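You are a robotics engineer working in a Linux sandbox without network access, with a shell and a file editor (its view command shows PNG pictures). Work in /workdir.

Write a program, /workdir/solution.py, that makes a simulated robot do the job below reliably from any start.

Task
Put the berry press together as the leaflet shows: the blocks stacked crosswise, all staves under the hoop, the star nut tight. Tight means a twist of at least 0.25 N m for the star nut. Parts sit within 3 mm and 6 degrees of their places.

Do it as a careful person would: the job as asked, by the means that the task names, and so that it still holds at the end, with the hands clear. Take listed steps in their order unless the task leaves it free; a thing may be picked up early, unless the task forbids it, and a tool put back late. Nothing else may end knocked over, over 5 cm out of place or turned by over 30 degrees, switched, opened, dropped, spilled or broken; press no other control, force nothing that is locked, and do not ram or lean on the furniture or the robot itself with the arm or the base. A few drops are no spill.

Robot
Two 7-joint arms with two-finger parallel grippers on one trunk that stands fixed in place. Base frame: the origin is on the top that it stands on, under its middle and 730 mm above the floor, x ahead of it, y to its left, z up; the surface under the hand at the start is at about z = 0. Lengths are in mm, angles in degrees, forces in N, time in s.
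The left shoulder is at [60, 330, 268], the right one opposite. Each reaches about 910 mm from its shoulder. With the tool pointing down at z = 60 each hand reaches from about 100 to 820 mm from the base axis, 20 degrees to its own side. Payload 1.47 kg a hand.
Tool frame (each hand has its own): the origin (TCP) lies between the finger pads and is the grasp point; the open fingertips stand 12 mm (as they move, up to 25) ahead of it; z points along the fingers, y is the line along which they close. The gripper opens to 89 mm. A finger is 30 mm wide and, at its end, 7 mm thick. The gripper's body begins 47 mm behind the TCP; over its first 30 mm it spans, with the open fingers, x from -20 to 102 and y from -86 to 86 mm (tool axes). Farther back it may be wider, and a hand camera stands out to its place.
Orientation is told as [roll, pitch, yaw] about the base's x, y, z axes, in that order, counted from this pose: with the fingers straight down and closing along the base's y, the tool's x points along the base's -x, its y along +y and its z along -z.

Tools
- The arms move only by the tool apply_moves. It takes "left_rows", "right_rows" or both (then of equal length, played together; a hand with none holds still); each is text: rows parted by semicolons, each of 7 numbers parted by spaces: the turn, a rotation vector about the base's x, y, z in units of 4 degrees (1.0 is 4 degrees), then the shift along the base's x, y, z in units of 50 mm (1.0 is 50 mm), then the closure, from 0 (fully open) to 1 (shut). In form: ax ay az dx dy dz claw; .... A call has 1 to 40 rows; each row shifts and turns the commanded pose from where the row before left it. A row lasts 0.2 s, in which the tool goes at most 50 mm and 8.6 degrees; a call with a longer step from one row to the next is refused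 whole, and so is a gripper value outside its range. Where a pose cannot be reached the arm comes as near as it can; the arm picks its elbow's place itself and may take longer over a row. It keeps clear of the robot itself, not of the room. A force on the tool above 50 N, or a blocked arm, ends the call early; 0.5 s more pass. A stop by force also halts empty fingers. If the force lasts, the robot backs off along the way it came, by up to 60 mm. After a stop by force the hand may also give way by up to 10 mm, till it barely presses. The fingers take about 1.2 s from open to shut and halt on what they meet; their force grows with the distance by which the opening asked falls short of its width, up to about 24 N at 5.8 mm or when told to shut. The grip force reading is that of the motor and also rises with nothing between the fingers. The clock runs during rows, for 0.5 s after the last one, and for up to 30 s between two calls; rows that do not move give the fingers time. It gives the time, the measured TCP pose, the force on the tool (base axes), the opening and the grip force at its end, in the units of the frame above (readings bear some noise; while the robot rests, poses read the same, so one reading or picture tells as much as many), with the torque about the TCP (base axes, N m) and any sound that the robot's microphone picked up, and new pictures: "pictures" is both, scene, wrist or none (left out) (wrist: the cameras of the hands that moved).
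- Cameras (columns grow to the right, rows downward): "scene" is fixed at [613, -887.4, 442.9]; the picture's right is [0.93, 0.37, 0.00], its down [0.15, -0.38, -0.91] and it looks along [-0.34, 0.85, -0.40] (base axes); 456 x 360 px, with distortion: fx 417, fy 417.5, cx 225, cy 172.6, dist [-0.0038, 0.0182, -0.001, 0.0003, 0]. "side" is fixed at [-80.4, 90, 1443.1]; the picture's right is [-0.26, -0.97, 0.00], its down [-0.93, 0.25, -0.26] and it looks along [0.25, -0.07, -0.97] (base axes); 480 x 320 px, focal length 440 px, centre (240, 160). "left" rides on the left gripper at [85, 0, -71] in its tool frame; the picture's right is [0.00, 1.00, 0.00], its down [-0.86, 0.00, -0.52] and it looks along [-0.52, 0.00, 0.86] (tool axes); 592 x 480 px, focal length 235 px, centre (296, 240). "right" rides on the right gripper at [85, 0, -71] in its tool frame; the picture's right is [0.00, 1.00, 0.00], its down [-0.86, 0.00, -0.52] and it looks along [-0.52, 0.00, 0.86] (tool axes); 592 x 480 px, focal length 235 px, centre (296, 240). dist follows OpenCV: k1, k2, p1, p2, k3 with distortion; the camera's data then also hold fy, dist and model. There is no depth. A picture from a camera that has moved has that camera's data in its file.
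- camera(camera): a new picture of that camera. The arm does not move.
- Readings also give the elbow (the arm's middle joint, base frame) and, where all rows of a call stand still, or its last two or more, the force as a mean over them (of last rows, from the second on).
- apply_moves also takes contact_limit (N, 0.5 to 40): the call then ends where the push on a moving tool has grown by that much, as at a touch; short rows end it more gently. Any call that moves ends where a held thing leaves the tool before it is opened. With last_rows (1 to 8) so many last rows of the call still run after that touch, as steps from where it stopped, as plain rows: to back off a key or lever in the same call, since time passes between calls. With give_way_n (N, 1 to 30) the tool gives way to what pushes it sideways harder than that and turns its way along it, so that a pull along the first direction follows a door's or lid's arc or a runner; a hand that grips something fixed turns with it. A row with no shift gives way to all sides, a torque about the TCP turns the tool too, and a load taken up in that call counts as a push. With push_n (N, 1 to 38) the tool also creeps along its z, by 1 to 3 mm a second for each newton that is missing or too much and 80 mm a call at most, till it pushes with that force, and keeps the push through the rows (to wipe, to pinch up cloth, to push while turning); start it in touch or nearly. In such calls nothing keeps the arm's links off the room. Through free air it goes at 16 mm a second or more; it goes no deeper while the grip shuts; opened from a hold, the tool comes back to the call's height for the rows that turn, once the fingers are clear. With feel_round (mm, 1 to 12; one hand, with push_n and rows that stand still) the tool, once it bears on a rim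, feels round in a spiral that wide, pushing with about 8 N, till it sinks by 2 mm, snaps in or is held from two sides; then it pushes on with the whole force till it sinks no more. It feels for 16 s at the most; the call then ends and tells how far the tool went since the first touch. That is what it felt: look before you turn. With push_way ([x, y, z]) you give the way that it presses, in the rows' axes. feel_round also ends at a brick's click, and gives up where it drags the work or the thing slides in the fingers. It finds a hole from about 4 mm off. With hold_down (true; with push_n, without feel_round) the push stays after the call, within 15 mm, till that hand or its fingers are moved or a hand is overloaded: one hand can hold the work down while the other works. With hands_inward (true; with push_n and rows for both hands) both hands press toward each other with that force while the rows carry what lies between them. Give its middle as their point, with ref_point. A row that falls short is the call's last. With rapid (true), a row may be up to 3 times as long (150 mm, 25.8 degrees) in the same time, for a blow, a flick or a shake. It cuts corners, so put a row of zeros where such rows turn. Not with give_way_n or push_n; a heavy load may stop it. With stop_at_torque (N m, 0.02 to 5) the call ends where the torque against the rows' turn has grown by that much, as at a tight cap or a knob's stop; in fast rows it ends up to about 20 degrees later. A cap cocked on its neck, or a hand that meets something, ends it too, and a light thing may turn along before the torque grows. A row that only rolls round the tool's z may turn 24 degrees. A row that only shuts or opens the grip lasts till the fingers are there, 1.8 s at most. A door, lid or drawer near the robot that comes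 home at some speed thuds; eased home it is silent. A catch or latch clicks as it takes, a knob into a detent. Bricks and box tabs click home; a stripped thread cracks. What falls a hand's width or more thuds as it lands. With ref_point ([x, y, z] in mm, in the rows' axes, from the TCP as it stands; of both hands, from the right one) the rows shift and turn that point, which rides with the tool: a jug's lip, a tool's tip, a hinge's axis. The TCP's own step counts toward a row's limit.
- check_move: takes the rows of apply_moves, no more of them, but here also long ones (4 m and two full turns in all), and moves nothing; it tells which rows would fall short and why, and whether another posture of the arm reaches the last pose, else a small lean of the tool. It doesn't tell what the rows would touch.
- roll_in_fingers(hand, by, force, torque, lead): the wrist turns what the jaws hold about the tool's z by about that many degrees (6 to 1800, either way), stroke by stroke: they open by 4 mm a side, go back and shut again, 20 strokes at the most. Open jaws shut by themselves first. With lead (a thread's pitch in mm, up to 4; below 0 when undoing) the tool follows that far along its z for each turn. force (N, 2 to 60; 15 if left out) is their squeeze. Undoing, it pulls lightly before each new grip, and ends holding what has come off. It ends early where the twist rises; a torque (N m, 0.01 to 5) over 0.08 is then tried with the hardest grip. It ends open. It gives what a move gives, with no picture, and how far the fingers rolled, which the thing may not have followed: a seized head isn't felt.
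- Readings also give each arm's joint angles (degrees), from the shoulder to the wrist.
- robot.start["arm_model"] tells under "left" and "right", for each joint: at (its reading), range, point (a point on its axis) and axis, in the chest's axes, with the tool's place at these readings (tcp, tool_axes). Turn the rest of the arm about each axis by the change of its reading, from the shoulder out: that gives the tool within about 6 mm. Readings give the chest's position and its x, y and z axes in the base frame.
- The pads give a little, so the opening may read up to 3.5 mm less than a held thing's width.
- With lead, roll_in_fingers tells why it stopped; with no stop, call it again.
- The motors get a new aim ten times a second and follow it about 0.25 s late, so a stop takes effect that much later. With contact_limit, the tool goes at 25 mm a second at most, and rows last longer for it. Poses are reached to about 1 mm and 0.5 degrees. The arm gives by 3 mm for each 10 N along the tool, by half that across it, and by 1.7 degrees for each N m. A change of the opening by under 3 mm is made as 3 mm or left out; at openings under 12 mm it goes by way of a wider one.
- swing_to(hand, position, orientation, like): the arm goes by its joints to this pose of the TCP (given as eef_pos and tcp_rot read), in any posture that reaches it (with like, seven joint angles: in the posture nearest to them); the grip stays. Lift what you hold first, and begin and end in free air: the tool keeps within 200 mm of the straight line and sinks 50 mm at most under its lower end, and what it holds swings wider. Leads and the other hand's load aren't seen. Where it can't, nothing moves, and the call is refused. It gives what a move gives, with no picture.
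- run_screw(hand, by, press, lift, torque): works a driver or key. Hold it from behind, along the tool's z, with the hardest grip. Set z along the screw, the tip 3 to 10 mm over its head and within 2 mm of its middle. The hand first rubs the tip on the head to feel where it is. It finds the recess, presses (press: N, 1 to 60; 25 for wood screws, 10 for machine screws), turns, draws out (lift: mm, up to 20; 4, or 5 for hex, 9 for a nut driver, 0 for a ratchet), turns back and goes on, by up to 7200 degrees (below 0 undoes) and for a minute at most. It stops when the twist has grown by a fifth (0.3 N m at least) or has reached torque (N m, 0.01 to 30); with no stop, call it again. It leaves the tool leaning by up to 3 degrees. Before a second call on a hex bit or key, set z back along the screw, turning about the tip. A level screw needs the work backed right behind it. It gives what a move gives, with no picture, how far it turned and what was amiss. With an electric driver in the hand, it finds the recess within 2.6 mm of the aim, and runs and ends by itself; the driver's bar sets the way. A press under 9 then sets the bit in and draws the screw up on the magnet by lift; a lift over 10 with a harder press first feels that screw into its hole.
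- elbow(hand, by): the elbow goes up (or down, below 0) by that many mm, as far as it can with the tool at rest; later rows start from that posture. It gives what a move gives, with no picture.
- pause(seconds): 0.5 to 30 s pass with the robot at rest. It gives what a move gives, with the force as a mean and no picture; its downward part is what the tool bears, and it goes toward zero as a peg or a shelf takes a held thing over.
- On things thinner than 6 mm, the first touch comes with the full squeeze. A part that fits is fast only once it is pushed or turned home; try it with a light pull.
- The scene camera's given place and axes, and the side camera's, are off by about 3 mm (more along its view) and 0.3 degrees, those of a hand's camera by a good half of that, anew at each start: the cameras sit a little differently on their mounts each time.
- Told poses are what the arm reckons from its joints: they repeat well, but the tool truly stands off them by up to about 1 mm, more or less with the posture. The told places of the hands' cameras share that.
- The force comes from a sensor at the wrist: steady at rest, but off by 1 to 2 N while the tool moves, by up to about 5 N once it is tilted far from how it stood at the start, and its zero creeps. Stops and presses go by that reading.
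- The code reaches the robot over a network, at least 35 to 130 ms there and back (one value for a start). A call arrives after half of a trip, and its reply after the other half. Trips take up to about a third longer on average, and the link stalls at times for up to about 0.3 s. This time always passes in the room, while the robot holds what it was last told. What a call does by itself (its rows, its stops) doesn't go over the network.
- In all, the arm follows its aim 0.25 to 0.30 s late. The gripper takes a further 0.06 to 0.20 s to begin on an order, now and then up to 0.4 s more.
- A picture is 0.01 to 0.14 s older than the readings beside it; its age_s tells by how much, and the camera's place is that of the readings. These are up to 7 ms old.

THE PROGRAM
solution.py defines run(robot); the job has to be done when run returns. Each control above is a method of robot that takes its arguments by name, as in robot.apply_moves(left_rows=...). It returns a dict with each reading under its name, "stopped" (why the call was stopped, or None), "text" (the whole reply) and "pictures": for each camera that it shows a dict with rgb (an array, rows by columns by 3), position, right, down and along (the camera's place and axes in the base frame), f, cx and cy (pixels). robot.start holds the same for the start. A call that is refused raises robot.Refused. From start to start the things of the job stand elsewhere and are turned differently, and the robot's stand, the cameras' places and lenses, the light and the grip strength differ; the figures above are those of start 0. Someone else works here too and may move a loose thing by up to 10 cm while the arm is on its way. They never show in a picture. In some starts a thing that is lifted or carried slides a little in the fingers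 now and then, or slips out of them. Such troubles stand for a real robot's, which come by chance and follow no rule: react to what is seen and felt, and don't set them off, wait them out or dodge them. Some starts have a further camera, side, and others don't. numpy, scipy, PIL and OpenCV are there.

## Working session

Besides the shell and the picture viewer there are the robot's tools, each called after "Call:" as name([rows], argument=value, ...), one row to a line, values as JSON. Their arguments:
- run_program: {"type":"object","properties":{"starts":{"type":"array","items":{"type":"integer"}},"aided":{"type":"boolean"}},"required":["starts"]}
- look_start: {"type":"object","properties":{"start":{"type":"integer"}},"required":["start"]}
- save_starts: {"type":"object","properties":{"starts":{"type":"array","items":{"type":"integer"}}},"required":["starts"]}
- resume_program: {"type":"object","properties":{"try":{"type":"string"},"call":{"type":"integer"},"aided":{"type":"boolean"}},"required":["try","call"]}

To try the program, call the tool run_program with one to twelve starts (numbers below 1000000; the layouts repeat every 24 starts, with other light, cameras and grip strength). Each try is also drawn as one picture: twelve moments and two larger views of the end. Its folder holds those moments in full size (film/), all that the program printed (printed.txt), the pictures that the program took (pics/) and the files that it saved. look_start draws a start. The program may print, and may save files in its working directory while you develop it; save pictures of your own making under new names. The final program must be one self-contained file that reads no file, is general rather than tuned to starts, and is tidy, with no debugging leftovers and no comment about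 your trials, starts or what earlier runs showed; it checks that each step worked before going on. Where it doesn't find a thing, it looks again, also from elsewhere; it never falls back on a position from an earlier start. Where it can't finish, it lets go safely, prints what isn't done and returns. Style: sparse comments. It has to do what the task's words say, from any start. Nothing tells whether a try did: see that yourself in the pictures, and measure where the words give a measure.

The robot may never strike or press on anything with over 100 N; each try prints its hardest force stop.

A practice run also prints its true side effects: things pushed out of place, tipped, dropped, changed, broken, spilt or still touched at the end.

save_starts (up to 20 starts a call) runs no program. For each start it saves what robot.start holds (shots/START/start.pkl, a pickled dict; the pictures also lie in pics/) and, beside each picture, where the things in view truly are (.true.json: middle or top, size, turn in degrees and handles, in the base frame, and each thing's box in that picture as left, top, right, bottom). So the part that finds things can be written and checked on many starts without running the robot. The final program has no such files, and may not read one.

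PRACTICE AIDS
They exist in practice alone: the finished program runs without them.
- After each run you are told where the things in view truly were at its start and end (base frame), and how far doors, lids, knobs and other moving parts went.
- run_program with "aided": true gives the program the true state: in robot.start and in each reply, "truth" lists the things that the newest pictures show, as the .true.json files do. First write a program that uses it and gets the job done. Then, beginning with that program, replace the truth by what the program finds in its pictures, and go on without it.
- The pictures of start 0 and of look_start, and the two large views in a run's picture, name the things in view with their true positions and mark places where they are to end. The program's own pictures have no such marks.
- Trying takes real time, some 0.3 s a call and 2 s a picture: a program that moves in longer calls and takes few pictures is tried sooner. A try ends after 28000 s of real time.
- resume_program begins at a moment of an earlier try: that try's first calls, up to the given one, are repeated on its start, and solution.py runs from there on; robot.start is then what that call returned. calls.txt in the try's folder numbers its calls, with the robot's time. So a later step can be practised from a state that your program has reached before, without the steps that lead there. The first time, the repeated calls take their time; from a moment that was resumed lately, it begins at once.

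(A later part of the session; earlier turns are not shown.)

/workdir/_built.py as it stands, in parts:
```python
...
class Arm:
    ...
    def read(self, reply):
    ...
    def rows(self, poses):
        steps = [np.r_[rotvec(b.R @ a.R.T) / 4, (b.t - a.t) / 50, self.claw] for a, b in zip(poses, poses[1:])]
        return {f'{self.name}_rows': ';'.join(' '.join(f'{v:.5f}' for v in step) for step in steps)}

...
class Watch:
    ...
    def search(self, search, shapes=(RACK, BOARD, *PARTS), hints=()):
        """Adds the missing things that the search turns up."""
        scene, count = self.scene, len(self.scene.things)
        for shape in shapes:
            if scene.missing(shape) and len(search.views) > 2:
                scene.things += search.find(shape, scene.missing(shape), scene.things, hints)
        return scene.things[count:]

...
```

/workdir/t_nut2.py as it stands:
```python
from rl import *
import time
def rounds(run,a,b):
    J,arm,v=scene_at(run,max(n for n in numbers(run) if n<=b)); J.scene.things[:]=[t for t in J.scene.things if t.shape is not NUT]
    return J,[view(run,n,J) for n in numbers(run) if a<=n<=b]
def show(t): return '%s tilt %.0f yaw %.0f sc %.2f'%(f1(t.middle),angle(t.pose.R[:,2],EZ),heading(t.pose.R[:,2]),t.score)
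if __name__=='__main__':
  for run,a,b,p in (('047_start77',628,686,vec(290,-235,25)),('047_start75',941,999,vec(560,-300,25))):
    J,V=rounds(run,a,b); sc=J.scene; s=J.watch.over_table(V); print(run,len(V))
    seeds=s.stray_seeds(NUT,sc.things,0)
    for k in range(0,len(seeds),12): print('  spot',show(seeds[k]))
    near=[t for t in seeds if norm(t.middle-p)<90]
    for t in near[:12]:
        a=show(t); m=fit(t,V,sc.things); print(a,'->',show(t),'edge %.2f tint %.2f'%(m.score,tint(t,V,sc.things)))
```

View /workdir/v/ends.png

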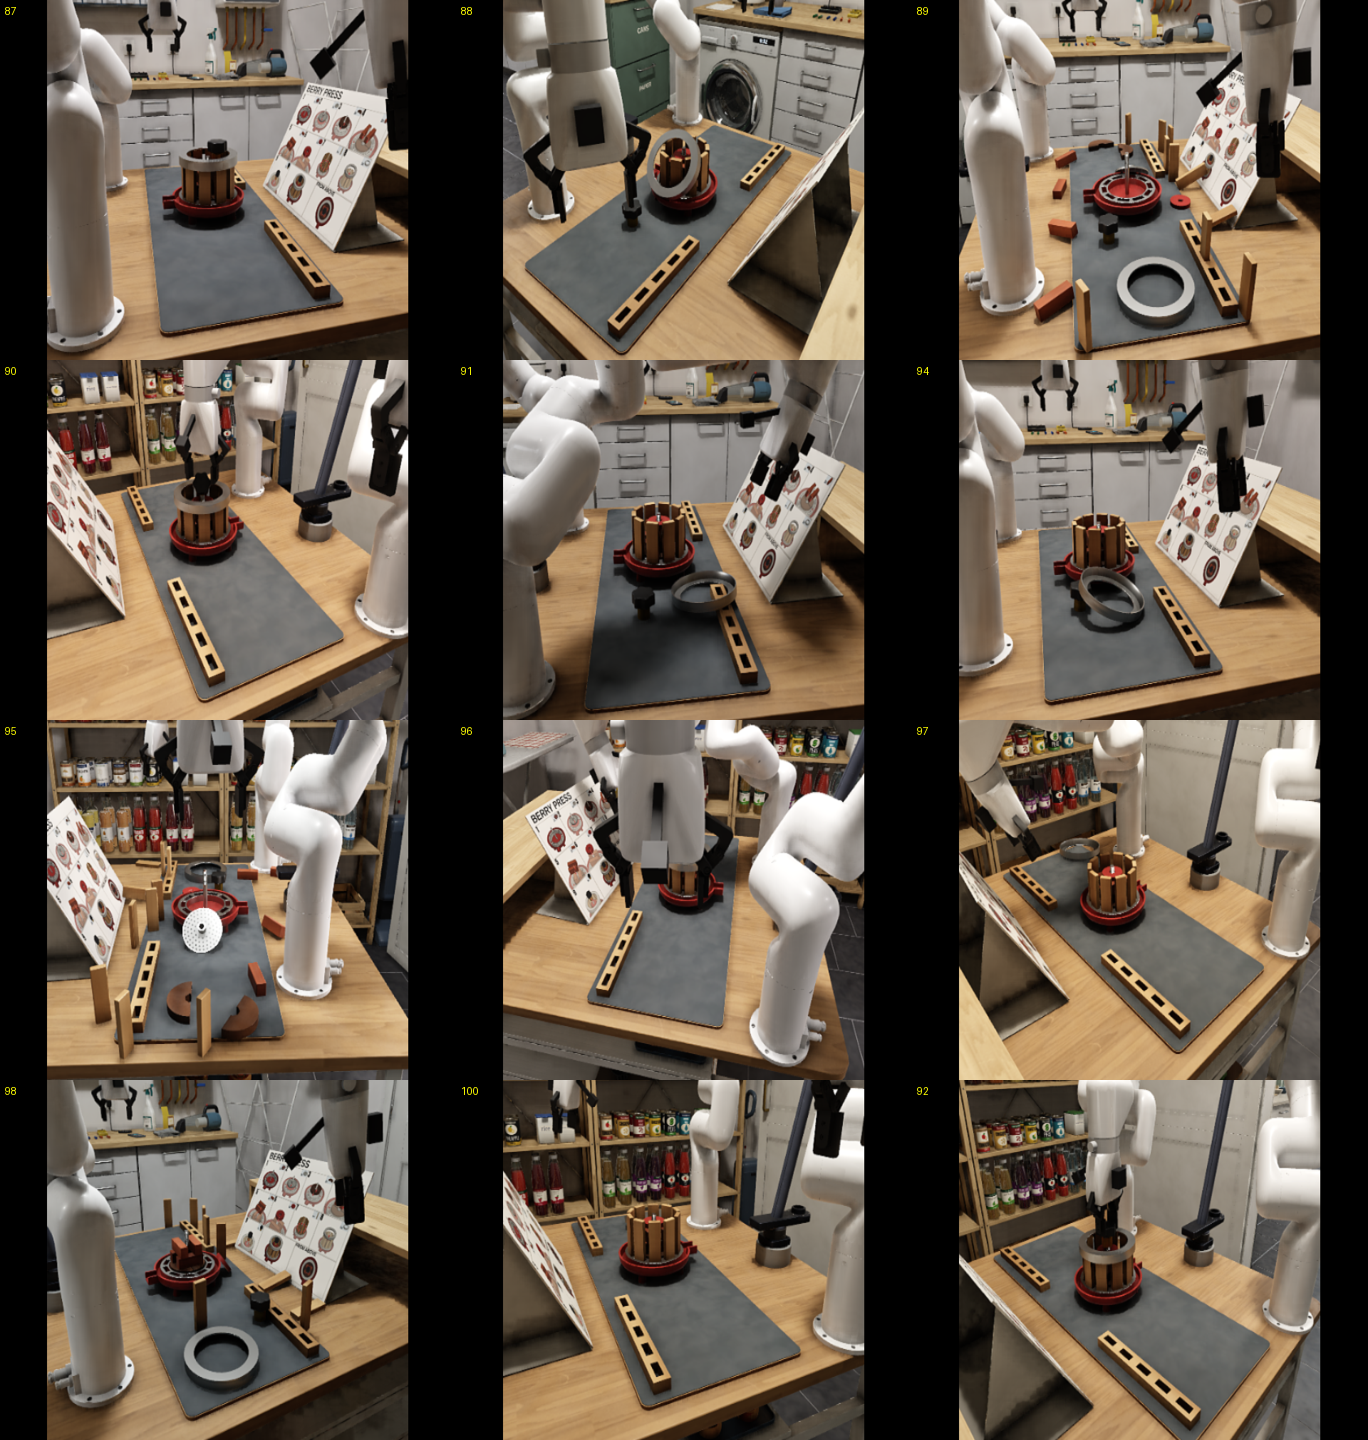

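```bash
cd /workdir && cat > t_slips.py <<'EOF'
import glob,re,collections,numpy as np
tot=collections.Counter(); rows=[]; nruns=0; carry=collections.Counter()
for f in sorted(glob.glob('runs/0*/log.txt')):
    L=open(f).read().split('\n'); part=None; press=None; prev=None; n=0; c=0; inj=-99
    for i,l in enumerate(L):
        m=re.search(r'PLAN .*?\ds ([a-z ]+) \(([-\d. ]+)\)',l)
        if m: part=m.group(1); src=np.array(m.group(2).split(),float); c+=1; fin='final' in l
        m=re.search(r'^.{15}      (base|press)\S* \(([-\d. ]+)\)',l)
        if m and press is None: press=np.array(m.group(2).split(),float)
        m=re.search(r'\. (\w+) ([lr]) \(([-\d. ]+)\)',l)
        if 'INJECT drop' in l: inj=i
        if m:
            p=np.array(m.group(3).split(),float)
            if 'held thing left' in l and i-inj>5 and press is not None:
                rows.append((f[5:-8],part,m.group(1),'r %3.0f'%np.hypot(*(p-press)[:2]),'z %3.0f'%p[2],'from pick %3.0f'%np.hypot(*(p-src)[:2]),'prev z %3.0f'%prev[2], 'prev r %3.0f'%np.hypot(*(prev-press)[:2]),l[:5])); n+=1
            prev=p
    if c>15: carry[n]+=1
for r in rows: print(*r)
print(carry, collections.Counter(r[1] for r in rows))
EOF
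python t_slips.py
```

```text
022_start1 strainer apply r 161 z 124 from pick  10 prev z  43 prev r 161  119 
022_start1 half plate swing r 152 z 260 from pick 212 prev z 218 prev r 385  202 
023_start1 stave apply r 157 z 253 from pick  10 prev z 271 prev r 157  724 
027_start2 block apply r 388 z 106 from pick  35 prev z  32 prev r 388  185 
028_start5 thrust disc apply r 182 z 149 from pick   1 prev z  32 prev r 182  284 
028_start5 stave apply r 337 z 177 from pick   2 prev z 111 prev r 336  360 
028_start5 stave apply r 184 z 166 from pick   0 prev z 111 prev r 183  605 
028_start6 block swing r 199 z 193 from pick  16 prev z 190 prev r 201  245 
031_start7 block apply r 363 z 101 from pick  12 prev z  40 prev r 363  243 
031_start7 stave swing r 180 z 242 from pick 302 prev z 216 prev r 163  535 
031_start9 thrust disc apply r 162 z 120 from pick   2 prev z  31 prev r 162  380 
032_start10 thrust disc apply r 181 z 166 from pick   0 prev z  32 prev r 181  500 
032_start10 hoop apply r 262 z 169 from pick  66 prev z  35 prev r 262  826 
032_start8 half plate apply r 286 z  50 from pick  29 prev z  41 prev r 284  144 
032_start9 half plate apply r 313 z 184 from pick  28 prev z  41 prev r 313  140 
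032_start9 star nut swing r 170 z 223 from pick   2 prev z 224 prev r 170  662 
033_start15 block swing r 285 z 214 from pick 196 prev z 198 prev r 427  198 
033_start15 stave apply r 173 z 167 from pick   2 prev z 270 prev r 174  741 
033_start16 stave apply r 357 z 271 from pick   1 prev z 111 prev r 357  483 
034_start11 half plate apply r 304 z 183 from pick  29 prev z  40 prev r 305  134 
034_start12 half plate apply r 363 z 200 from pick  27 prev z  41 prev r 364  153 
034_start12 stave apply r 233 z 154 from pick  16 prev z  33 prev r 233  551 
034_start12 hoop apply r 330 z 104 from pick  66 prev z  35 prev r 330  617 
034_start14 stave swing r 179 z 263 from pick 547 prev z 263 prev r 427  792 
035_start1 stave apply r 168 z 187 from pick   1 prev z 111 prev r 168  371 
035_start1 stave apply r 230 z 166 from pick 197 prev z 257 prev r 229  611 
035_start17 block apply r 208 z  84 from pick  20 prev z  38 prev r 208  215 
035_start17 stave apply r 237 z 249 from pick   0 prev z 112 prev r 236  413 
035_start17 stave swing r 163 z 274 from pick 298 prev z 271 prev r 437  504 
035_start17 stave apply r 201 z 225 from pick 220 prev z 257 prev r 201  598 
035_start19 stave apply r 344 z 230 from pick   1 prev z 103 prev r 344  390 
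035_start19 stave apply r 257 z 174 from pick  33 prev z 243 prev r 257  608 
038_start15 half plate apply r 353 z 202 from pick  32 prev z  42 prev r 353  156 
038_start15 half plate apply r  36 z  96 from pick 305 prev z 201 prev r  35  192 
038_start15 half plate apply r  33 z  82 from pick  33 prev z  81 prev r  34  240 
038_start21 block apply r 198 z  92 from pick   1 prev z  36 prev r 197  318 
038_start21 block apply r 197 z 135 from pick   1 prev z  35 prev r 197  347 
039_start11 block apply r 183 z 141 from pick   8 prev z  34 prev r 183  440 
039_start20 half plate apply r  39 z  84 from pick  33 prev z  85 prev r  39  252 
044_start42 stave apply r 329 z 197 from pick  40 prev z  30 prev r 329  942 
044_start42 stave apply r 173 z 183 from pick 163 prev z 271 prev r 174 1181 
044_start44 stave apply r 317 z 150 from pick   1 prev z 102 prev r 317  436 
044_start44 stave apply r 155 z 220 from pick   0 prev z 111 prev r 156  718 
044_start44 stave apply r 190 z 192 from pick  40 prev z  38 prev r 190 1032 
045_start46 strainer apply r 195 z  84 from pick   9 prev z  42 prev r 195  110 
045_start46 block swing r  73 z 204 from pick 265 prev z 196 prev r 318  396 
045_start46 block swing r 373 z 234 from pick  90 prev z 207 prev r 374  521 
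045_start46 stave apply r 322 z 272 from pick   0 prev z 111 prev r 322  756 
045_start46 stave apply r 180 z 210 from pick   2 prev z 111 prev r 180  844 
045_start47 half plate apply r 419 z  59 from pick  34 prev z  42 prev r 419  152 
045_start49 stave apply r 151 z 149 from pick  59 prev z  40 prev r 152  576 
045_start53 strainer apply r 187 z  84 from pick  10 prev z  41 prev r 187  114 
047_start67 half plate apply r  34 z 135 from pick 388 prev z  85 prev r  33  209 
047_start68 strainer apply r 184 z 191 from pick  10 prev z  42 prev r 184  110 
047_start68 half plate apply r 363 z  71 from pick  28 prev z  41 prev r 364  221 
047_start68 stave apply r 429 z 150 from pick   1 prev z 103 prev r 430  503 
047_start68 hoop swing r 219 z 203 from pick 138 prev z 195 prev r 277  789 
047_start68 hoop apply r 246 z 146 from pick  66 prev z  35 prev r 246  857 
047_start70 block swing r 363 z 220 from pick 195 prev z 350 prev r 548  314 
047_start70 stave apply r 179 z 137 from pick 548 prev z 264 prev r 179  404 
047_start70 stave apply r 179 z 172 from pick 547 prev z 137 prev r 179  406 
047_start72 half plate apply r 382 z 195 from pick  27 prev z  40 prev r 381  160 
047_start72 block apply r 200 z 163 from pick   2 prev z  36 prev r 199  354 
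047_start75 block apply r 195 z  60 from pick  19 prev z  57 prev r 198  263 
047_start75 block apply r 195 z 107 from pick  18 prev z  59 prev r 195  265 
047_start75 thrust disc apply r 181 z 194 from pick   0 prev z  32 prev r 181  513 
047_start75 thrust disc apply r 181 z 193 from pick   1 prev z  32 prev r 181  580 
047_start75 star nut apply r 377 z 160 from pick  19 prev z  40 prev r 383  939 
047_start76 thrust disc apply r 197 z 121 from pick   1 prev z  32 prev r 197  306 
047_start76 stave apply r 453 z 169 from pick  24 prev z  31 prev r 453  594 
047_start76 stave apply r 454 z 186 from pick  24 prev z  30 prev r 453  663 
047_start77 star nut swing r 159 z 226 from pick   8 prev z 224 prev r 168  626 
050_start80 half plate apply r 422 z 168 from pick  27 prev z  41 prev r 422  174 
050_start82 stave apply r 236 z 220 from pick   6 prev z 110 prev r 236  879 
050_start84 stave apply r 429 z 199 from pick   1 prev z 111 prev r 429  420 
050_start84 stave swing r 192 z 269 from pick  10 prev z 199 prev r 177  607 
051_start100 stave apply r 396 z 211 from pick 214 prev z 242 prev r 396  660 
051_start90 half plate apply r 312 z 189 from pick  29 prev z  40 prev r 312  135 
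051_start90 half plate apply r 319 z 201 from pick  28 prev z  40 prev r 319  223 
051_start90 half plate swing r 378 z 200 from pick  29 prev z 200 prev r 378  292 
051_start90 block apply r 179 z 133 from pick 264 prev z 205 prev r 179  486 
051_start90 stave apply r 210 z 183 from pick   1 prev z 103 prev r 210  715 
051_start91 stave apply r 238 z 177 from pick   1 prev z 111 prev r 238  342 
051_start91 hoop apply r 375 z 114 from pick  66 prev z  36 prev r 375  747 
051_start92 thrust disc apply r  59 z  91 from pick   9 prev z  81 prev r  55  879 
051_start97 thrust disc apply r 181 z 159 from pick   1 prev z  32 prev r 181  284 
Counter({0: 37, 1: 18, 2: 12, 3: 5, 5: 4, 4: 1}) Counter({'stave': 34, 'half plate': 17, 'block': 15, 'thrust disc': 8, 'hoop': 5, 'strainer': 4, 'star nut': 3})
```

```bash
cd /workdir && for x in 032_start10:826 034_start12:617 047_start68:789 047_start68:857 051_start91:747 032_start9:662 047_start75:939 047_start77:626 045_start46:110 047_start68:110 047_start75:513; do r=${x%:*}; n=${x#*:}; echo == $x; ./lg $r $((n-14)) $((n+200)) all | grep 'PLAN\|held thing\|^.\{15\}      [a-z]' | cut -c1-4,16-130 | head -4; done
```

```text
== 032_start10:826
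 815 PLAN hoop 1.2s hoop (295.2 -351.1 17.3) y0.0 t0.0 sc0.91L left final to (290.7 -25.0 126.2) gap 30.0 3.3 cost 1.1 
 826       . apply l (308.2 -285.9 168.7) (0.0 0.0 168.0) F (0.9 0.1 0.9) op 0.0 j7 57 stopped in row 10 (left hand): t
 854      hoop (305.4 -323.5 17.4) y0.0 t0.0 sc0.91L 
 854 PLAN hoop 1.3s hoop (305.4 -323.5 17.4) y0.0 t0.0 sc0.91L left final to (290.7 -25.0 126.2) gap 27.4 3.3 cost 0.9 
== 034_start12:617
 607 PLAN hoop 0.5s hoop (337.1 -442.7 16.7) y0.2 t0.0 sc0.88L right final to (340.1 -74.1 126.2) gap 30.0 2.7 cost 0.7
 617       . apply r (385.6 -398.3 103.5) (0.0 -0.1 132.2) F (-0.2 0.2 -0.2) op 0.0 j7 36 stopped in row 7 (right hand)
 636      hoop (339.7 -440.9 16.8) y0.0 t0.0 sc0.89L 
 636 PLAN hoop 0.5s hoop (339.7 -440.9 16.8) y0.0 t0.0 sc0.89L right final to (340.1 -74.1 126.2) gap 29.5 2.7 cost 0.7
== 047_start68:789
 779 PLAN hoop 0.8s hoop (344.9 -399.1 17.1) y-0.0 t0.0 sc0.92L right final to (339.1 -74.2 126.2) gap 30.0 3.4 cost 0.
 789       . swing r (409.9 -277.4 202.6) (0.5 0.1 140.7) F (0.2 -1.8 0.6) op 0.0 j7 48 stopped (right hand): the held 
 848      hoop (360.1 -363.8 17.0) y0.0 t0.0 sc0.91L 
 848 PLAN hoop 0.7s hoop (360.1 -363.8 17.0) y0.0 t0.0 sc0.91L right final to (339.1 -74.2 126.2) gap 22.6 3.4 cost 0.6
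== 047_start68:857
 848      hoop (360.1 -363.8 17.0) y0.0 t0.0 sc0.91L 
 848 PLAN hoop 0.7s hoop (360.1 -363.8 17.0) y0.0 t0.0 sc0.91L right final to (339.1 -74.2 126.2) gap 22.6 3.4 cost 0.6
 857       . apply r (398.1 -310.1 146.5) (0.0 0.1 143.9) F (0.4 0.0 -0.1) op 0.0 j7 39 stopped in row 9 (right hand): 
 934      hoop (369.3 -353.2 17.0) y0.0 t0.0 sc0.85L 
== 051_start91:747
 737 PLAN hoop 0.8s hoop (345.3 -299.1 17.1) y0.0 t0.0 sc0.91L right final to (340.8 25.9 126.2) gap 19.3 2.6 cost 0.6 
 747       . apply r (394.8 -342.9 114.1) (-0.2 0.2 -132.0) F (-0.4 -0.1 -0.4) op 0.0 j7 -50 stopped in row 8 (right ha
 807      hoop (350.1 -301.8 17.1) y0.0 t0.0 sc0.91L 
 807 PLAN hoop 0.9s hoop (350.1 -301.8 17.1) y0.0 t0.0 sc0.91L right final to (340.8 25.9 126.2) gap 16.6 2.6 cost 0.6 
== 032_start9:662
 652 PLAN star nut 0.1s star nut (247.1 -94.3 31.6) y29.9 t0.0 sc0.42L left final to (289.9 76.6 132.1) gap 30.0 30.0 c
 662       . swing l (248.1 -92.5 223.4) (0.2 0.0 90.1) F (0.6 0.3 0.9) op 9.2 j7 -24 stopped (left hand): the held thi
 681      star nut (248.9 -97.7 31.6) y30.1 t0.0 sc0.47L 
 681 PLAN star nut 0.0s star nut (248.9 -97.7 31.6) y30.1 t0.0 sc0.47L left final to (289.9 76.6 132.1) gap 30.0 30.0 c
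== 047_start75:939
 930 PLAN star nut 0.2s star nut (568.8 -357.5 21.8) y39.5 t68.8 sc0.44 right ASIDE to (355.1 -354.9 8.0) gap 30.0 30.0
 939       . apply r (586.0 -350.1 159.8) (9.2 -8.5 169.0) F (-0.6 0.1 0.5) op 10.4 j7 14 stopped in row 10 (right hand
1138 PLAN failed star nut could not make out or take hold of: a part
== 047_start77:626
 615 PLAN star nut 0.0s star nut (281.4 -234.5 31.5) y49.7 t0.0 sc0.43L left final to (339.4 -73.8 132.1) gap 30.0 30.0
 626       . swing l (285.3 -227.4 225.5) (0.1 0.0 120.5) F (0.0 -0.7 -0.3) op 19.6 j7 8 stopped (left hand): the held 
 824 PLAN failed star nut could not make out or take hold of: a part
== 045_start46:110
 100      base (327.7 -74.3 75.6) y-0.0 t0.1 sc0.79 
 100      leaflet (656.8 -67.6 136.0) y-85.3 t60.1 sc0.72 
 100      mat (344.8 -74.7 8.0) y0.0 t0.0 sc0.79 
 100      rack (469.8 -342.2 17.7) y90.0 t0.0 sc0.92L 
== 047_start68:110
 100      base (327.6 -74.1 75.7) y-0.0 t0.1 sc0.77 
 100      leaflet (656.1 -45.7 135.7) y-90.1 t59.8 sc0.79 
 100      mat (344.8 -74.3 8.0) y0.1 t0.0 sc0.72 
 100      rack (469.9 -342.0 17.7) y90.0 t0.0 sc0.87L 
== 047_start75:513
 503 PLAN thrust disc 0.7s thrust disc (390.0 -244.8 12.9) y0.0 t0.0 sc0.89L right final to (339.6 -75.2 112.6) gap 9.8
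 513       . apply r (390.3 -244.7 193.7) (0.1 -0.2 -90.2) F (-0.4 -0.3 -1.1) op 34.8 j7 -75 stopped in row 11 (right h
 571      thrust disc (387.3 -244.9 12.9) y0.0 t0.0 sc0.86L 
 571 PLAN thrust disc 0.5s thrust disc (387.3 -244.9 12.9) y0.0 t0.0 sc0.86L right final to (339.6 -75.2 112.6) gap 10.
```

```bash
cd /workdir && cat t_nut5.py; grep -n 'stopped' runs/051_start87/log.txt | grep -v 'TOUCH' | cut -c1-260; n=$(grep 'stopped' runs/051_start87/log.txt | grep -v 'TOUCH' | grep -i 'force\|50' | head -1 | awk '{print $1}'); ./lg 051_start87 $((n-14)) $((n+4)) all | cut -c1-180
```

```text
from t_nut3 import *
for run,a0,p in (('047_start77',628,vec(313,-219,27)),('047_start75',941,vec(548,-295,21))):
    L=[int(l.split()[0]) for l in open(f'runs/{run}/log.txt') if ' FIND ' in l and int(l.split()[0])>=a0-2][:3]
    for a in L:
        J,V=rounds(run,a,a+62); sc=J.scene; s=J.watch.over_table(V); t0=time.time()
        seeds=s.stray_seeds(NUT,sc.things,0)
        rank=[k for k in range(0,len(seeds),12) if norm(seeds[k].middle-p)<25]
        F=s.find(NUT,1,sc.things)
        print(run,a,len(V),'rank',[k//12 for k in rank],[show(t)+' tint %.2f'%tint(t,V,sc.things) for t in F],'%.1fs'%(time.time()-t0))
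t=brute(J,V,p); print(show(t)); sheet(V,t,sc.things,'/tmp/a.png',most=8)
162: 223   323  457       . apply r (308.9 381.3 51.3) (0.2 -12.4 84.9) F (-0.2 0.6 0.1) op 0.0 j7 162 stopped in row 1 (right hand): the force on the tool passed its limit at 50 N (the readings are from after the stop)
 209   299  434       . apply l (365.6 -4.1 75.7) (0.1 -0.1 90.4) F (-0.1 0.6 1.3) op 47.2 j7 -42 stopped in row 19 (left hand): TOUCH
 209   299  434   LOWER  calls 1 height 2.7 side (0.0 0.0)
 210   301  437       . apply l (365.6 -4.1 75.6) (0.1 -0.1 90.4) F (0.3 0.5 0.5) op 60.1 j7 -42 
 211   302  438       . apply l (364.8 -4.2 125.7) (0.1 -0.1 90.4) F (0.5 0.5 0.0) op 60.1 j7 -42 
 212   302  438    refine half plate (366.8 24.7 48.2) y-88.4 t0.1 sc0.52L moved (-0.2 -0.3 -0.0) 1.4  True
 212   302  438    press moved (-0.1 0.0 0.0) 0.15 (340.8 24.8 8.7 0.0 -0.1 0.0)
 212   302  438   CHECK half plate (366.8 24.7 48.2) y-88.4 t0.1 sc0.52L seated (0.7 1.6)  
 212   302  438 PLAN half plates 0.1s half plate (318.1 410.1 15.7) y-95.1 t0.0 sc0.80L right final to (340.8 24.8 49.9) gap 25.6 2.0 cost 12.8 9.0 14.3 w 48.3 op 70.3 60.3 tilt 12
 214   304  439       . apply l (364.9 -4.0 193.2) (0.1 -0.1 90.4) F (0.7 0.2 0.0) op 60.1 j7 -42 
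 215   307  441       . swing l (270.1 469.6 349.9) (0.2 0.0 -79.9) F (0.2 0.3 0.2) op 60.1 j7 66 
 216   309  442       . apply r (270.0 -470.2 350.4) (0.0 -0.1 80.0) F (0.2 0.5 0.4) op 69.9 j7 66 
 217   312  444       . swing r (313.9 377.6 202.1) (0.0 -11.9 84.9) F (-0.2 0.6 0.8) op 69.9 j7 164 
 220   317  447       . apply r (314.6 377.6 91.5) (-0.1 -12.2 84.9) F (-0.4 0.4 -0.4) op 69.9 j7 162 
 221   317  448    refine half plate (318.0 410.3 15.7) y-95.3 t0.0 sc0.64L moved (-0.1 0.2 -0.0) 0.2  
 222   320  450       . apply r (314.9 377.5 41.0) (-0.1 -12.2 84.9) F (-0.2 0.2 0.4) op 69.9 j7 162 
 223   323  457       . apply r (308.9 381.3 51.3) (0.2 -12.4 84.9) F (-0.2 0.6 0.1) op 0.0 j7 162 stopped in row 1 (right hand): the force on the tool passed its limit at 50 N (th
 224   325  458       . apply r (309.3 381.4 51.9) (0.1 -12.4 84.9) F (-0.3 0.5 0.3) op 70.5 j7 162 
 224   325  458 TROUBLE could not make out or take hold of: half plate
 224   325  458 FIND ([array([318.01, 410.26,  15.72])],) 0
 226   327  459       . apply r (309.4 381.0 196.4) (0.1 -12.5 84.9) F (-0.6 0.5 0.3) op 70.5 j7 164 
 227   330  461       . swing r (269.6 -470.2 349.8) (0.0 -0.1 79.9) F (-0.3 0.3 0.1) op 70.5 j7 66 
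```

```bash
cd /workdir && sed -n '/^def support/,$p' src/d_vision.py; sed -n '/^def make_hoop/,/^def make_plate/p;/^def make_strainer/,/^$/p;/^def make_disc/,/^$/p' src/c_shapes.py | head -50
```

```text
def support(views, points, tangents, faces=None, smooth=None):
    """Edge evidence for these edge elements, summed over the views, and the number of views that show each."""
    total, seen = np.zeros((2, len(points)), np.float32)
    points, tangents = points.astype(np.float32), tangents.astype(np.float32)
    for view in views:
        camera = view.pose
        R, ray = camera.R.astype(np.float32), points - camera.t.astype(np.float32)
        x, y, z = (ray @ R).T
        z = np.maximum(z, 1)
        u, v = x / z * view.f + np.float32(view.centre[0] + 0.5), y / z * view.f + np.float32(view.centre[1] + 0.5)
        rows, columns = view.free.shape
        i = np.flatnonzero((u > 0) & (u < columns) & (v > 0) & (v < rows) & (z < 520))
        i = i[view.free[v[i].astype(int), u[i].astype(int)]]
        if faces is not None:
            first, second = np.einsum('nkj,nj->kn', faces[i], ray[i]) < 0
            i = i[np.where(smooth[i], first ^ second, first | second)]
        a, b, c = (tangents[i] @ R).T
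        direction = np.arctan2(b - y[i] / z[i] * c, a - x[i] / z[i] * c)
        bins = np.rint(direction * (BINS / np.pi)).astype(int) % BINS
        total[i] += view.edges[bins, v[i].astype(int) // 2, u[i].astype(int) // 2]
        seen[i] += 1
    return total / 255, seen


def rough_scores(views, shape, t, R, stride=1):
    pick = slice(None, None, stride)
    scores = []
    for k in range(0, len(t), 2000):
        back = R[k:k + 2000].transpose(0, 2, 1).astype(np.float32)
        points, tangents = shape.points[pick] @ back + t[k:k + 2000, None], shape.tangents[pick] @ back
        faces = shape.faces[pick].reshape(-1, 3).astype(np.float32) @ back
        smooth = np.tile(shape.smooth[pick], len(back))
        total, seen = support(views, points.reshape(-1, 3), tangents.reshape(-1, 3), faces.reshape(-1, 2, 3), smooth)
        size = points.shape[1]
        scores.append(total.reshape(-1, size).sum(1) / (seen.reshape(-1, size).sum(1) + size / 4))
    return np.concatenate(scores) if scores else np.empty(0)


def hidden(eyes, points, things):
    """Which of the points the things hide from the eye that goes with each."""
    result = np.zeros(len(points), bool)
    for thing in things:
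        start, way = thing.pose.local(points), (eyes - points) @ thing.pose.R
        way = np.where(np.abs(way) < 1e-6, 1e-6, way)
        for middle, half in thing.shape.solids:
            a, b = (middle - half - start) / way, (middle + half - start) / way
            near, far = np.minimum(a, b).max(1), np.maximum(a, b).min(1)
            result |= (near < far) & (far > 0.01) & (near < 1)
    return result


def around(thing, others):
    return [o for o in others if o is not thing and norm(o.pose.t - thing.pose.t) < 220 + o.shape.radius]


class Match:
    """A thing's edge points that the views should show, and the picture edges found next to them."""

    def __init__(self, thing, views, others=()):
        self.thing, self.views = thing, views
        shape, pose = thing.shape, thing.pose
        points, faces = pose(shape.points), shape.faces @ pose.R.T
        self.cameras = [view.pose for view in views]
        chosen = [np.empty((0, 2), int)]
        for k, (view, camera) in enumerate(zip(views, self.cameras)):
            facing = np.einsum('nkj,nj->nk', faces, unit(camera.t - points))
            ok = view.shows(points) & np.where(shape.smooth, facing.prod(1) < 0, facing.max(1) > 0.05)
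            ok &= np.abs(np.sum(unit(camera.t - points) * (shape.tangents @ pose.R.T), 1)) < 0.96
            chosen.append(np.c_[np.full(ok.sum(), k), np.flatnonzero(ok)])
        self.view, self.index = np.concatenate(chosen).T
        eyes = np.reshape([camera.t for camera in self.cameras], (-1, 3))
        clear = ~hidden(eyes[self.view], points[self.index], around(thing, others) + [thing] * (shape is NUT))
        self.view, self.index = self.view[clear], self.index[clear]

    def measure(self, span):
        """Seeks the edges up to span pixels off; sets their offsets, weights and pull on the points."""
        shape, pose = self.thing.shape, self.thing.pose
        R = np.array([camera.R for camera in self.cameras])[self.view]
        f = vec(*(view.f for view in self.views))[self.view, None]
        self.points = pose(shape.points[self.index])
        self.local = p = np.einsum('nj,njk->nk', self.points - np.array([c.t for c in self.cameras])[self.view], R)
        t = np.einsum('nj,njk->nk', shape.tangents[self.index] @ pose.R.T, R)
        xy = p[:, :2] / p[:, 2:]
        along = unit(t[:, :2] - xy * t[:, 2:])
        across = along[:, ::-1] * (-1, 1)
        self.local_pull = np.c_[across, -np.sum(across * xy, 1)] * f / p[:, 2:]
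        self.pull = np.einsum('njk,nk->nj', R, self.local_pull)
        steps = np.arange(-int(2 * span) - 4, int(2 * span) + 5) / 2
        spots = f * xy + np.array([view.centre for view in self.views])[self.view]
        grid = spots[:, None, None] + vec(-1.5, 0, 1.5)[:, None, None] * along[:, None, None]
        grid = (grid + steps[:, None] * across[:, None, None]).astype(np.float32)
        patch = np.empty((len(p), 3, len(steps), 3), np.float32)
        for k in np.unique(self.view):
            mine = self.view == k
            strip = cv2.remap(self.views[k].image, grid[mine].reshape(mine.sum(), -1, 2), None, cv2.INTER_LINEAR)
            patch[mine] = strip.reshape(mine.sum(), 3, -1, 3)
        profile = patch.mean(1)
        slope = np.sum(((profile[:, 3:] - profile[:, :-3]) / 1.5) ** 2, 2)
        drift = np.sum(((patch[:, 2] - patch[:, 0]) / 3) ** 2, 2)[:, 2:-3]
        before, peak, after = slope[:, :-2], slope[:, 1:-1], slope[:, 2:]
        offsets = steps[2:-3] + 0.25 + 0.25 * np.clip((after - before) / (2 * peak - before - after + 1e-6), -1, 1)
        quality = peak / (peak + 4 * drift + NOISE ** 2) * ((peak >= before) & (peak > after))
        liking = quality * (peak + 1) ** 0.1 / (1 + (offsets / (0.6 * span)) ** 2)
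        best = np.arange(len(p)), liking.argmax(1)
        self.offset, self.quality = offsets[best], quality[best]
        self.weight = self.quality / (1 + (self.offset / (0.4 * span)) ** 2) ** (1 if span > 2.5 else 2)
        self.closeness = (quality / (1 + (offsets / 1.1) ** 4)).max(1)
        return self

    def jacobian(self):
        return np.c_[self.pull, np.radians(np.cross(self.points - self.thing.pose.t, self.pull))]

    @property
    def score(self):
        return self.closeness.sum() / (len(self.closeness) + 15)

    def score_across(self, axis):
        """The score of those edges that a shift across this axis would move."""
        weights = 1 - (unit(self.pull) @ axis) ** 2
        return weights @ self.closeness / (weights.sum() + 1)

    @property
    def coverage(self):
        return len(self.index) / np.sum(~self.thing.shape.smooth)


ANY = vec(20, 20, 20, 20, 20, 20)
LEVEL = vec(20, 20, 5, 0.01, 0.01, 20)
SLIDING = vec(3, 3, 0.01, 0.01, 0.01, 1)
EDGE_SPREAD = 1.0


def fit(thing, views, others=(), spread=ANY, spans=(6, 6, 4, 4, 3, 2, 2), axes=np.eye(3)):
    """Moves the thing onto its edges, as far as the spread (mm and degrees about the axes) lets it."""
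    origin, frame = thing.pose, np.kron(np.eye(2), axes)
    prior = frame @ np.diag(spread ** -2.0) @ frame.T
    for k, span in enumerate(spans):
        if k % 3 == 0:
            match = Match(thing, views, others)
        if len(match.index) < 10:
            break
        J, weight = match.measure(span).jacobian(), match.weight / EDGE_SPREAD ** 2
        moved = np.r_[thing.pose.t - origin.t, rotvec(thing.pose.R @ origin.R.T)]
        step = np.linalg.solve(J.T * weight @ J + prior + 0.02 * np.eye(6), J.T * weight @ match.offset - prior @ moved)
        thing.pose = Pose(thing.pose.t + step[:3], from_rotvec(step[3:]) @ thing.pose.R)
    return rate(thing, views, others)


def rate(thing, views, others=()):
    match = Match(thing, views, others)
    thing.score = match.measure(2).score * tint(thing, views, others) if len(match.index) else 0.0
    return match


def tint(thing, views, others):
    """How well the thing's inside has its colour in the pictures."""
    if thing.shape.colour is None:
        return 1.0
    points, eyes, places, colours = thing.pose(thing.shape.core[::7]), [], [], []
    for view in views:
        shown = points[view.shows(points)]
        eyes.append(np.broadcast_to(view.pose.t, shown.shape))
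        places.append(shown)
        colours.append(view.colours(shown) / view.mount.white)
    open_to_view = ~hidden(np.concatenate(eyes), np.concatenate(places), around(thing, others))
    return min(1.0, thing.shape.colour(*np.concatenate(colours)[open_to_view].T))


def calibrate(things, views, others, spreads):
    """Fits the things and the cameras' mounts together."""
    mounts = list({id(view.mount): view.mount for view in views}.values())
    owner = np.array([mounts.index(view.mount) for view in views])
    prior = np.concatenate([Mount.SPREAD] * len(mounts) + spreads) ** -2.0
    for span in (5, 4, 3, 3, 2, 2, 2):
        H, g = np.diag(prior), np.zeros(len(prior))
        g[:6 * len(mounts)] = -prior[:6 * len(mounts)] * np.concatenate([m.error for m in mounts])
        for k, thing in enumerate(things, len(mounts)):
            match = Match(thing, views, others)
            if not len(match.index):
                continue
            J = np.zeros((len(match.index), len(prior)))
            J[:, 6 * k:6 * k + 6] = match.measure(span).jacobian()
            camera = -np.c_[match.local_pull, np.radians(np.cross(match.local, match.local_pull))]
            for m in range(len(mounts)):
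                J[:, 6 * m:6 * m + 6] = camera * (owner[match.view] == m)[:, None]
            H += J.T * match.weight @ J
            g += J.T * match.weight @ match.offset
        steps = np.linalg.solve(H, g).reshape(-1, 6)
        for mount, step in zip(mounts, steps):
            mount.error += step
        for thing, step in zip(things, steps[len(mounts):]):
            thing.pose = Pose(thing.pose.t + step[:3], from_rotvec(step[3:]) @ thing.pose.R)


def balance(views, mat):
    """Takes the grey mat as each camera's white."""
    points = mat.pose(vec(*itertools.product(range(-140, 141, 20), range(-400, 401, 20), [MAT])))
    for mount in {view.mount for view in views}:
        colours = np.vstack([view.colours(points[view.shows(points)]) for view in views if view.mount is mount]) + 1
        shares = colours / colours.mean(1, keepdims=True)
        mount.white = np.median(shares[np.ptp(shares, axis=1) < 0.35], 0)
```

```bash
cd /workdir && ./lg 051_start87 224 330 | grep -v 'CHECK [rl]' | cut -c1-190 | head -20; ls runs/051_start87/ov/ | grep '^022[0-9]'; grep -l 'passed its limit' runs/*/log.txt; grep -h 'PLAN half plates.*final.*tilt 12' runs/0[45]*/log.txt | wc -l; cat t_nut3.py | head -40
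```

```text
 224   325  458 TROUBLE could not make out or take hold of: half plate
 224   325  458 FIND ([array([318.01, 410.26,  15.72])],) 0
 284   374  496   GONE ['half plate (318.0 410.3 15.7) y-95.3 t0.0 sc0.64L']
 284   374  499 SURVEY  ['(0.0 -0.7 -0.5 1.4 1.6 -0.5)', '(-1.8 0.1 -3.3 1.4 -0.5 -0.4)'] missing []
 284   374  499      half plate (330.5 416.1 15.8) y-96.3 t0.0 sc0.81L 
 284   374  499 PLAN half plates 0.1s half plate (330.5 416.1 15.8) y-96.3 t0.0 sc0.81L left final to (340.8 24.8 49.9) gap 21.0 3.0 cost 5.5 0.0 9.2 w 48.3 op 70.3 60.3 tilt 0 0
 291   391  509    refine half plate (330.1 415.5 15.8) y-96.4 t0.0 sc0.72L moved (-0.4 -0.6 -0.0) 0.2  
 297   405  524    load half plate (315.2 24.3 175.8) y89.7 t0.2 sc0.51L in hand (-0.2 -0.0 0.1) (-0.0 0.0 -0.1) 
 299   410  529    load half plate (315.4 24.5 71.1) y90.0 t0.2 sc0.50L in hand (-0.2 -0.1 0.0) (-0.0 -0.0 -0.3) 
 301   414  535   LOWER  calls 1 height 6.0 side (0.0 0.0)
 304   418  540    refine half plate (316.1 25.1 47.8) y89.6 t0.2 sc0.56L moved (0.7 -0.0 -0.0) 0.3  True
 304   418  540   CHECK half plate (316.1 25.1 47.8) y89.6 t0.2 sc0.56L seated (0.9 0.4)  
 304   418  544 PLAN lower blocks 3.8s block (153.6 25.2 16.5) y-44.4 t6.7 sc0.77 right final to (341.1 45.6 71.1) gap 12.7 13.0 cost 3.3 1.5 2.6 w 74 op 89.0 86 tilt 12 15
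 313   434  554    refine block (154.1 26.8 17.0) y-44.4 t6.9 sc0.69 moved (0.5 1.5 0.5) 0.4  
 319   444  565    load block (341.7 44.9 181.6) y-0.2 t0.1 sc0.56 in hand (-0.3 0.1 -0.4) (0.0 -0.0 -0.0) 
 321   449  570    load block (341.4 47.6 78.8) y-0.4 t0.2 sc0.40 in hand (0.2 0.1 -0.2) (-0.0 -0.0 0.2) 
 323   452  574   LOWER  calls 1 height 0.2 side (0.0 0.0)
 323   452  574   TRIM 0 (0.0 -0.3 0.2) (0.0 -0.3 0.2)
 326   456  578    refine block (341.1 47.3 69.0) y0.3 t0.3 sc0.54L moved (0.2 0.3 0.0) 0.4  True
 326   456  578   CHECK block (341.1 47.3 69.0) y0.3 t0.3 sc0.54L seated (0.4 0.5)  
0221.view
0221_refine.jpg
runs/031_start9/log.txt
runs/051_start87/log.txt
9
from t_nut2 import *
def sheet(V,t,things,out,size=40,k=4,most=12):
    ims=[]
    for v in V:
        p=t.middle
        if v.shows(p[None])[0] and norm(v.pose.t-p)<420:
            u,w=v.project(p[None])[0].round().astype(int); im=np.pad(v.rgb,((size,size),(size,size),(0,0)))[w:w+2*size,u:u+2*size,::-1]
            im=cv2.resize(im,None,fx=k,fy=k,interpolation=cv2.INTER_CUBIC); im=(255*(im/255.)**.7).astype(np.uint8); cv2.putText(im,str(v.n),(5,20),0,.6,(0,255,0),2)
            m=Match(t,[v],things)
            if not len(m.index): continue
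            m.measure(2)
            for (a,b),c in zip((v.project(t.pose(t.shape.points[m.index]))-(u-size,w-size)+.5)*k-.5,m.closeness): cv2.circle(im,(int(a*16),int(b*16)),20,(0,255,0) if c>.5 else (0,0,255),-1,cv2.LINE_AA,4)
            ims.append(im)
    ims=ims[:most]
    while len(ims)%4: ims.append(ims[0]*0)
    cv2.imwrite(out,np.vstack([np.hstack(ims[i:i+4]) for i in range(0,len(ims),4)]))
def brute(J,V,p):
    turns=np.array([turn(EZ,yaw)@turn(EY,tilt)@turn(EZ,r) for tilt in (70,80) for yaw in range(0,360,15) for r in (0,30)])
    c=-turns@NUT.middle; c[:,2]=J.scene.ground(p)-(turns[:,2]@NUT.skin.T).min(1)
    steps=vec(*itertools.product(range(-40,41,4),range(-40,41,4),[0])); W=sorted((v for v in V if v.shows(p[None])[0]),key=lambda v:norm(v.pose.t-p))[:5]
    t,R=(p*(1,1,0)+steps[:,None]+c).reshape(-1,3),np.tile(turns,(len(steps),1,1)); sc=rough_scores(W,NUT,t,R,3)
    T=[Thing(NUT,Pose(t[n],R[n]),sc[n]) for n in np.argsort(-sc)[:12]]
    for k in T: fit(k,V,J.scene.things)
    return max(T,key=lambda k:k.score)
if __name__=='__main__':
    J,V=rounds('047_start77',628,701); t=brute(J,V,vec(300,-210,25)); print(show(t),tint(t,V,J.scene.things),t.skin[:,2].min()); sheet(V,t,J.scene.things,'/tmp/a.png')
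```

```bash
cd /workdir && cat t_nut2.py | head -30; sed -n '/^class View/,/^def support/p' src/d_vision.py; sed -n '/^def circle/,$p' src/c_shapes.py | grep -n -A7 'STRAINER =\|HOOP =\|DISC =\|def make_strainer\|def make_hoop\|def make_disc' | head -50
```

```text
from rl import *
import time
def rounds(run,a,b):
    J,arm,v=scene_at(run,max(n for n in numbers(run) if n<=b)); J.scene.things[:]=[t for t in J.scene.things if t.shape is not NUT]
    return J,[view(run,n,J) for n in numbers(run) if a<=n<=b]
def show(t): return '%s tilt %.0f yaw %.0f sc %.2f'%(f1(t.middle),angle(t.pose.R[:,2],EZ),heading(t.pose.R[:,2]),t.score)
if __name__=='__main__':
  for run,a,b,p in (('047_start77',628,686,vec(290,-235,25)),('047_start75',941,999,vec(560,-300,25))):
    J,V=rounds(run,a,b); sc=J.scene; s=J.watch.over_table(V); print(run,len(V))
    seeds=s.stray_seeds(NUT,sc.things,0)
    for k in range(0,len(seeds),12): print('  spot',show(seeds[k]))
    near=[t for t in seeds if norm(t.middle-p)<90]
    for t in near[:12]:
        a=show(t); m=fit(t,V,sc.things); print(a,'->',show(t),'edge %.2f tint %.2f'%(m.score,tint(t,V,sc.things)))
class View:
    def __init__(self, picture, mount, tool, opening):
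        self.told = Pose(picture['position'], np.c_[picture['right'], picture['down'], picture['along']])
        self.f, self.centre = picture['f'], vec(picture['cx'], picture['cy']) - 0.5
        self.mount, self.tool = mount, tool
        self.rgb = np.ascontiguousarray(picture['rgb'])
        self.free = np.pad(np.ones(np.subtract(self.rgb.shape[:2], 10), bool), 5)
        self.mask(*tool(hand_corners(opening)[:10]))

    @property
    def pose(self):
        return self.told @ self.mount.pose

    def project(self, points):
        p = self.pose.local(points)
        return self.centre + self.f * p[..., :2] / np.maximum(p[..., 2:], 1)

    def shows(self, points):
        u, v = np.clip(self.project(points).round(), 0, vec(*self.free.shape[::-1]) - 1).astype(int).T
        return self.free[v, u] & (norm(self.pose.t - points) < 600)

    def colours(self, points):
        u, v = self.project(points).round().astype(int).T
        return self.image[v, u].astype(float)

    def rays(self, pixels):
        return np.c_[(pixels - self.centre) / self.f, np.ones(len(pixels))] @ self.pose.R.T

    def mask(self, *bodies):
        """Leaves out what these convex bodies hide."""
        covered = np.zeros(self.free.shape, np.uint8)
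        for points in bodies:
            cv2.fillConvexPoly(covered, cv2.convexHull(self.project(points).round().astype(np.int32)), 1)
        self.free &= cv2.dilate(covered, np.ones((5, 5), np.uint8)) == 0

    def image(self):
        return cv2.GaussianBlur(self.rgb, (7, 7), 0.6)

    def edges(self):
        """For each direction, how much an edge is at or near each pixel, at half the picture's size."""
        image = cv2.GaussianBlur(self.rgb.astype(np.float32), (0, 0), 0.82)
        gx, gy = (cv2.Scharr(image, cv2.CV_32F, k, 1 - k, scale=1 / 32) for k in (1, 0))
        products = gx * gx, gy * gy, gx * gy
        xx, yy, xy = (cv2.GaussianBlur(v[..., 0] + v[..., 1] + v[..., 2], (0, 0), 0.6) for v in products)
        across, power = np.arctan2(2 * xy, xx - yy) / 2, np.hypot(2 * xy, xx - yy)
        v, u = np.indices(power.shape, np.float32)
        du, dv = np.cos(across), np.sin(across)
        ridge = power / (power + NOISE ** 2)
        for side in (-1, 1):
            ridge *= power >= cv2.remap(power, u + side * du, v + side * dv, cv2.INTER_LINEAR)
        ridge, across = (255 * ridge).astype(np.uint8), (np.degrees(across) % 180).astype(np.uint8)
        maps = []
        for k in range(BINS):
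            agreement = 255 * np.sin(np.radians(np.arange(256) + 0.5) - k * np.pi / BINS) ** 16
            thin = cv2.multiply(ridge, cv2.LUT(across, agreement.astype(np.uint8)), scale=1 / 255)
            for share in (0.95, 0.7, 0.5):
                thin = np.maximum(thin, cv2.convertScaleAbs(cv2.dilate(thin, np.ones((3, 3), np.uint8)), alpha=share))
            maps.append(cv2.resize(thin, None, fx=0.5, fy=0.5, interpolation=cv2.INTER_AREA))
        return np.array(maps)

    def segments(self):
        """Straight edges, each as the rays through its two ends."""
        found = [cv2.createLineSegmentDetector(quant=1.2).detect(self.rgb[..., k].copy())[0] for k in (0, 1)]
        ends = np.concatenate([f.reshape(-1, 2, 2) for f in found if f is not None] + [np.empty((0, 2, 2))])
        u, v = ends.mean(1).astype(int).T
        ends = ends[(norm(ends[:, 0] - ends[:, 1]) > 18) & self.free[v, u]]
        twin = np.triu(np.abs(ends[:, None] - ends).max((2, 3)) < 2.5, 1).any(0)
        return self.rays(ends[~twin].reshape(-1, 2)).reshape(-1, 2, 3)


def support(views, points, tangents, faces=None, smooth=None):
51:STRAINER = Shape('strainer').outline(circle(52), 3).outline(circle(10.6, step=3), 19).outline(circle(6.1)[::-1], 19)
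52-STRAINER.pad(circle(52), 0, 3).pad(circle(10.6), 3, 19).solid(36, 36, 0, 3)
53:DISC = Shape('thrust disc').outline(circle(29, step=3), 10).outline(circle(29, step=4), 0, up=-EZ)
54-DISC.outline(circle(8)[::-1], 10).pad(circle(29), 0, 10)
55-DISC.solid(7, 18, 0, 10, x=15).solid(7, 18, 0, 10, x=-15).solid(18, 7, 0, 10, y=15).solid(18, 7, 0, 10, y=-15)
56:HOOP = Shape('hoop').outline(circle(77.6), 18).outline(circle(56.5)[::-1], 18)
57-HOOP.outline(circle(77.6, step=8), 0, 8, up=-EZ).rings([77.6], 0).rings([77.6], 9).rings((56.5, 67, 77.6), 18)
58-BLOCK = Shape('block', 4, functools.partial(wooden, 4, 35)).box((74, 22, 26), 6)
59-STAVE = Shape('stave', 10, functools.partial(wooden, 22, 80), 0.53).box((31, 12, 100), 6, rounding=0.75)
60-BOARD = Shape('leaflet', convincing=0.42).box((420, 305, 4), 12, 5, 0).solid(210, 150, -80, 1)
61-BOARD_SLOPE = 60.0
62-UNDERLAY = Shape('mat', convincing=0.3).outline(oblong(*MAT_HALF), MAT, 15)
63-UNDERLAY.skin = Shape('rim').outline(oblong(*MAT_HALF), MAT, 4).points
```

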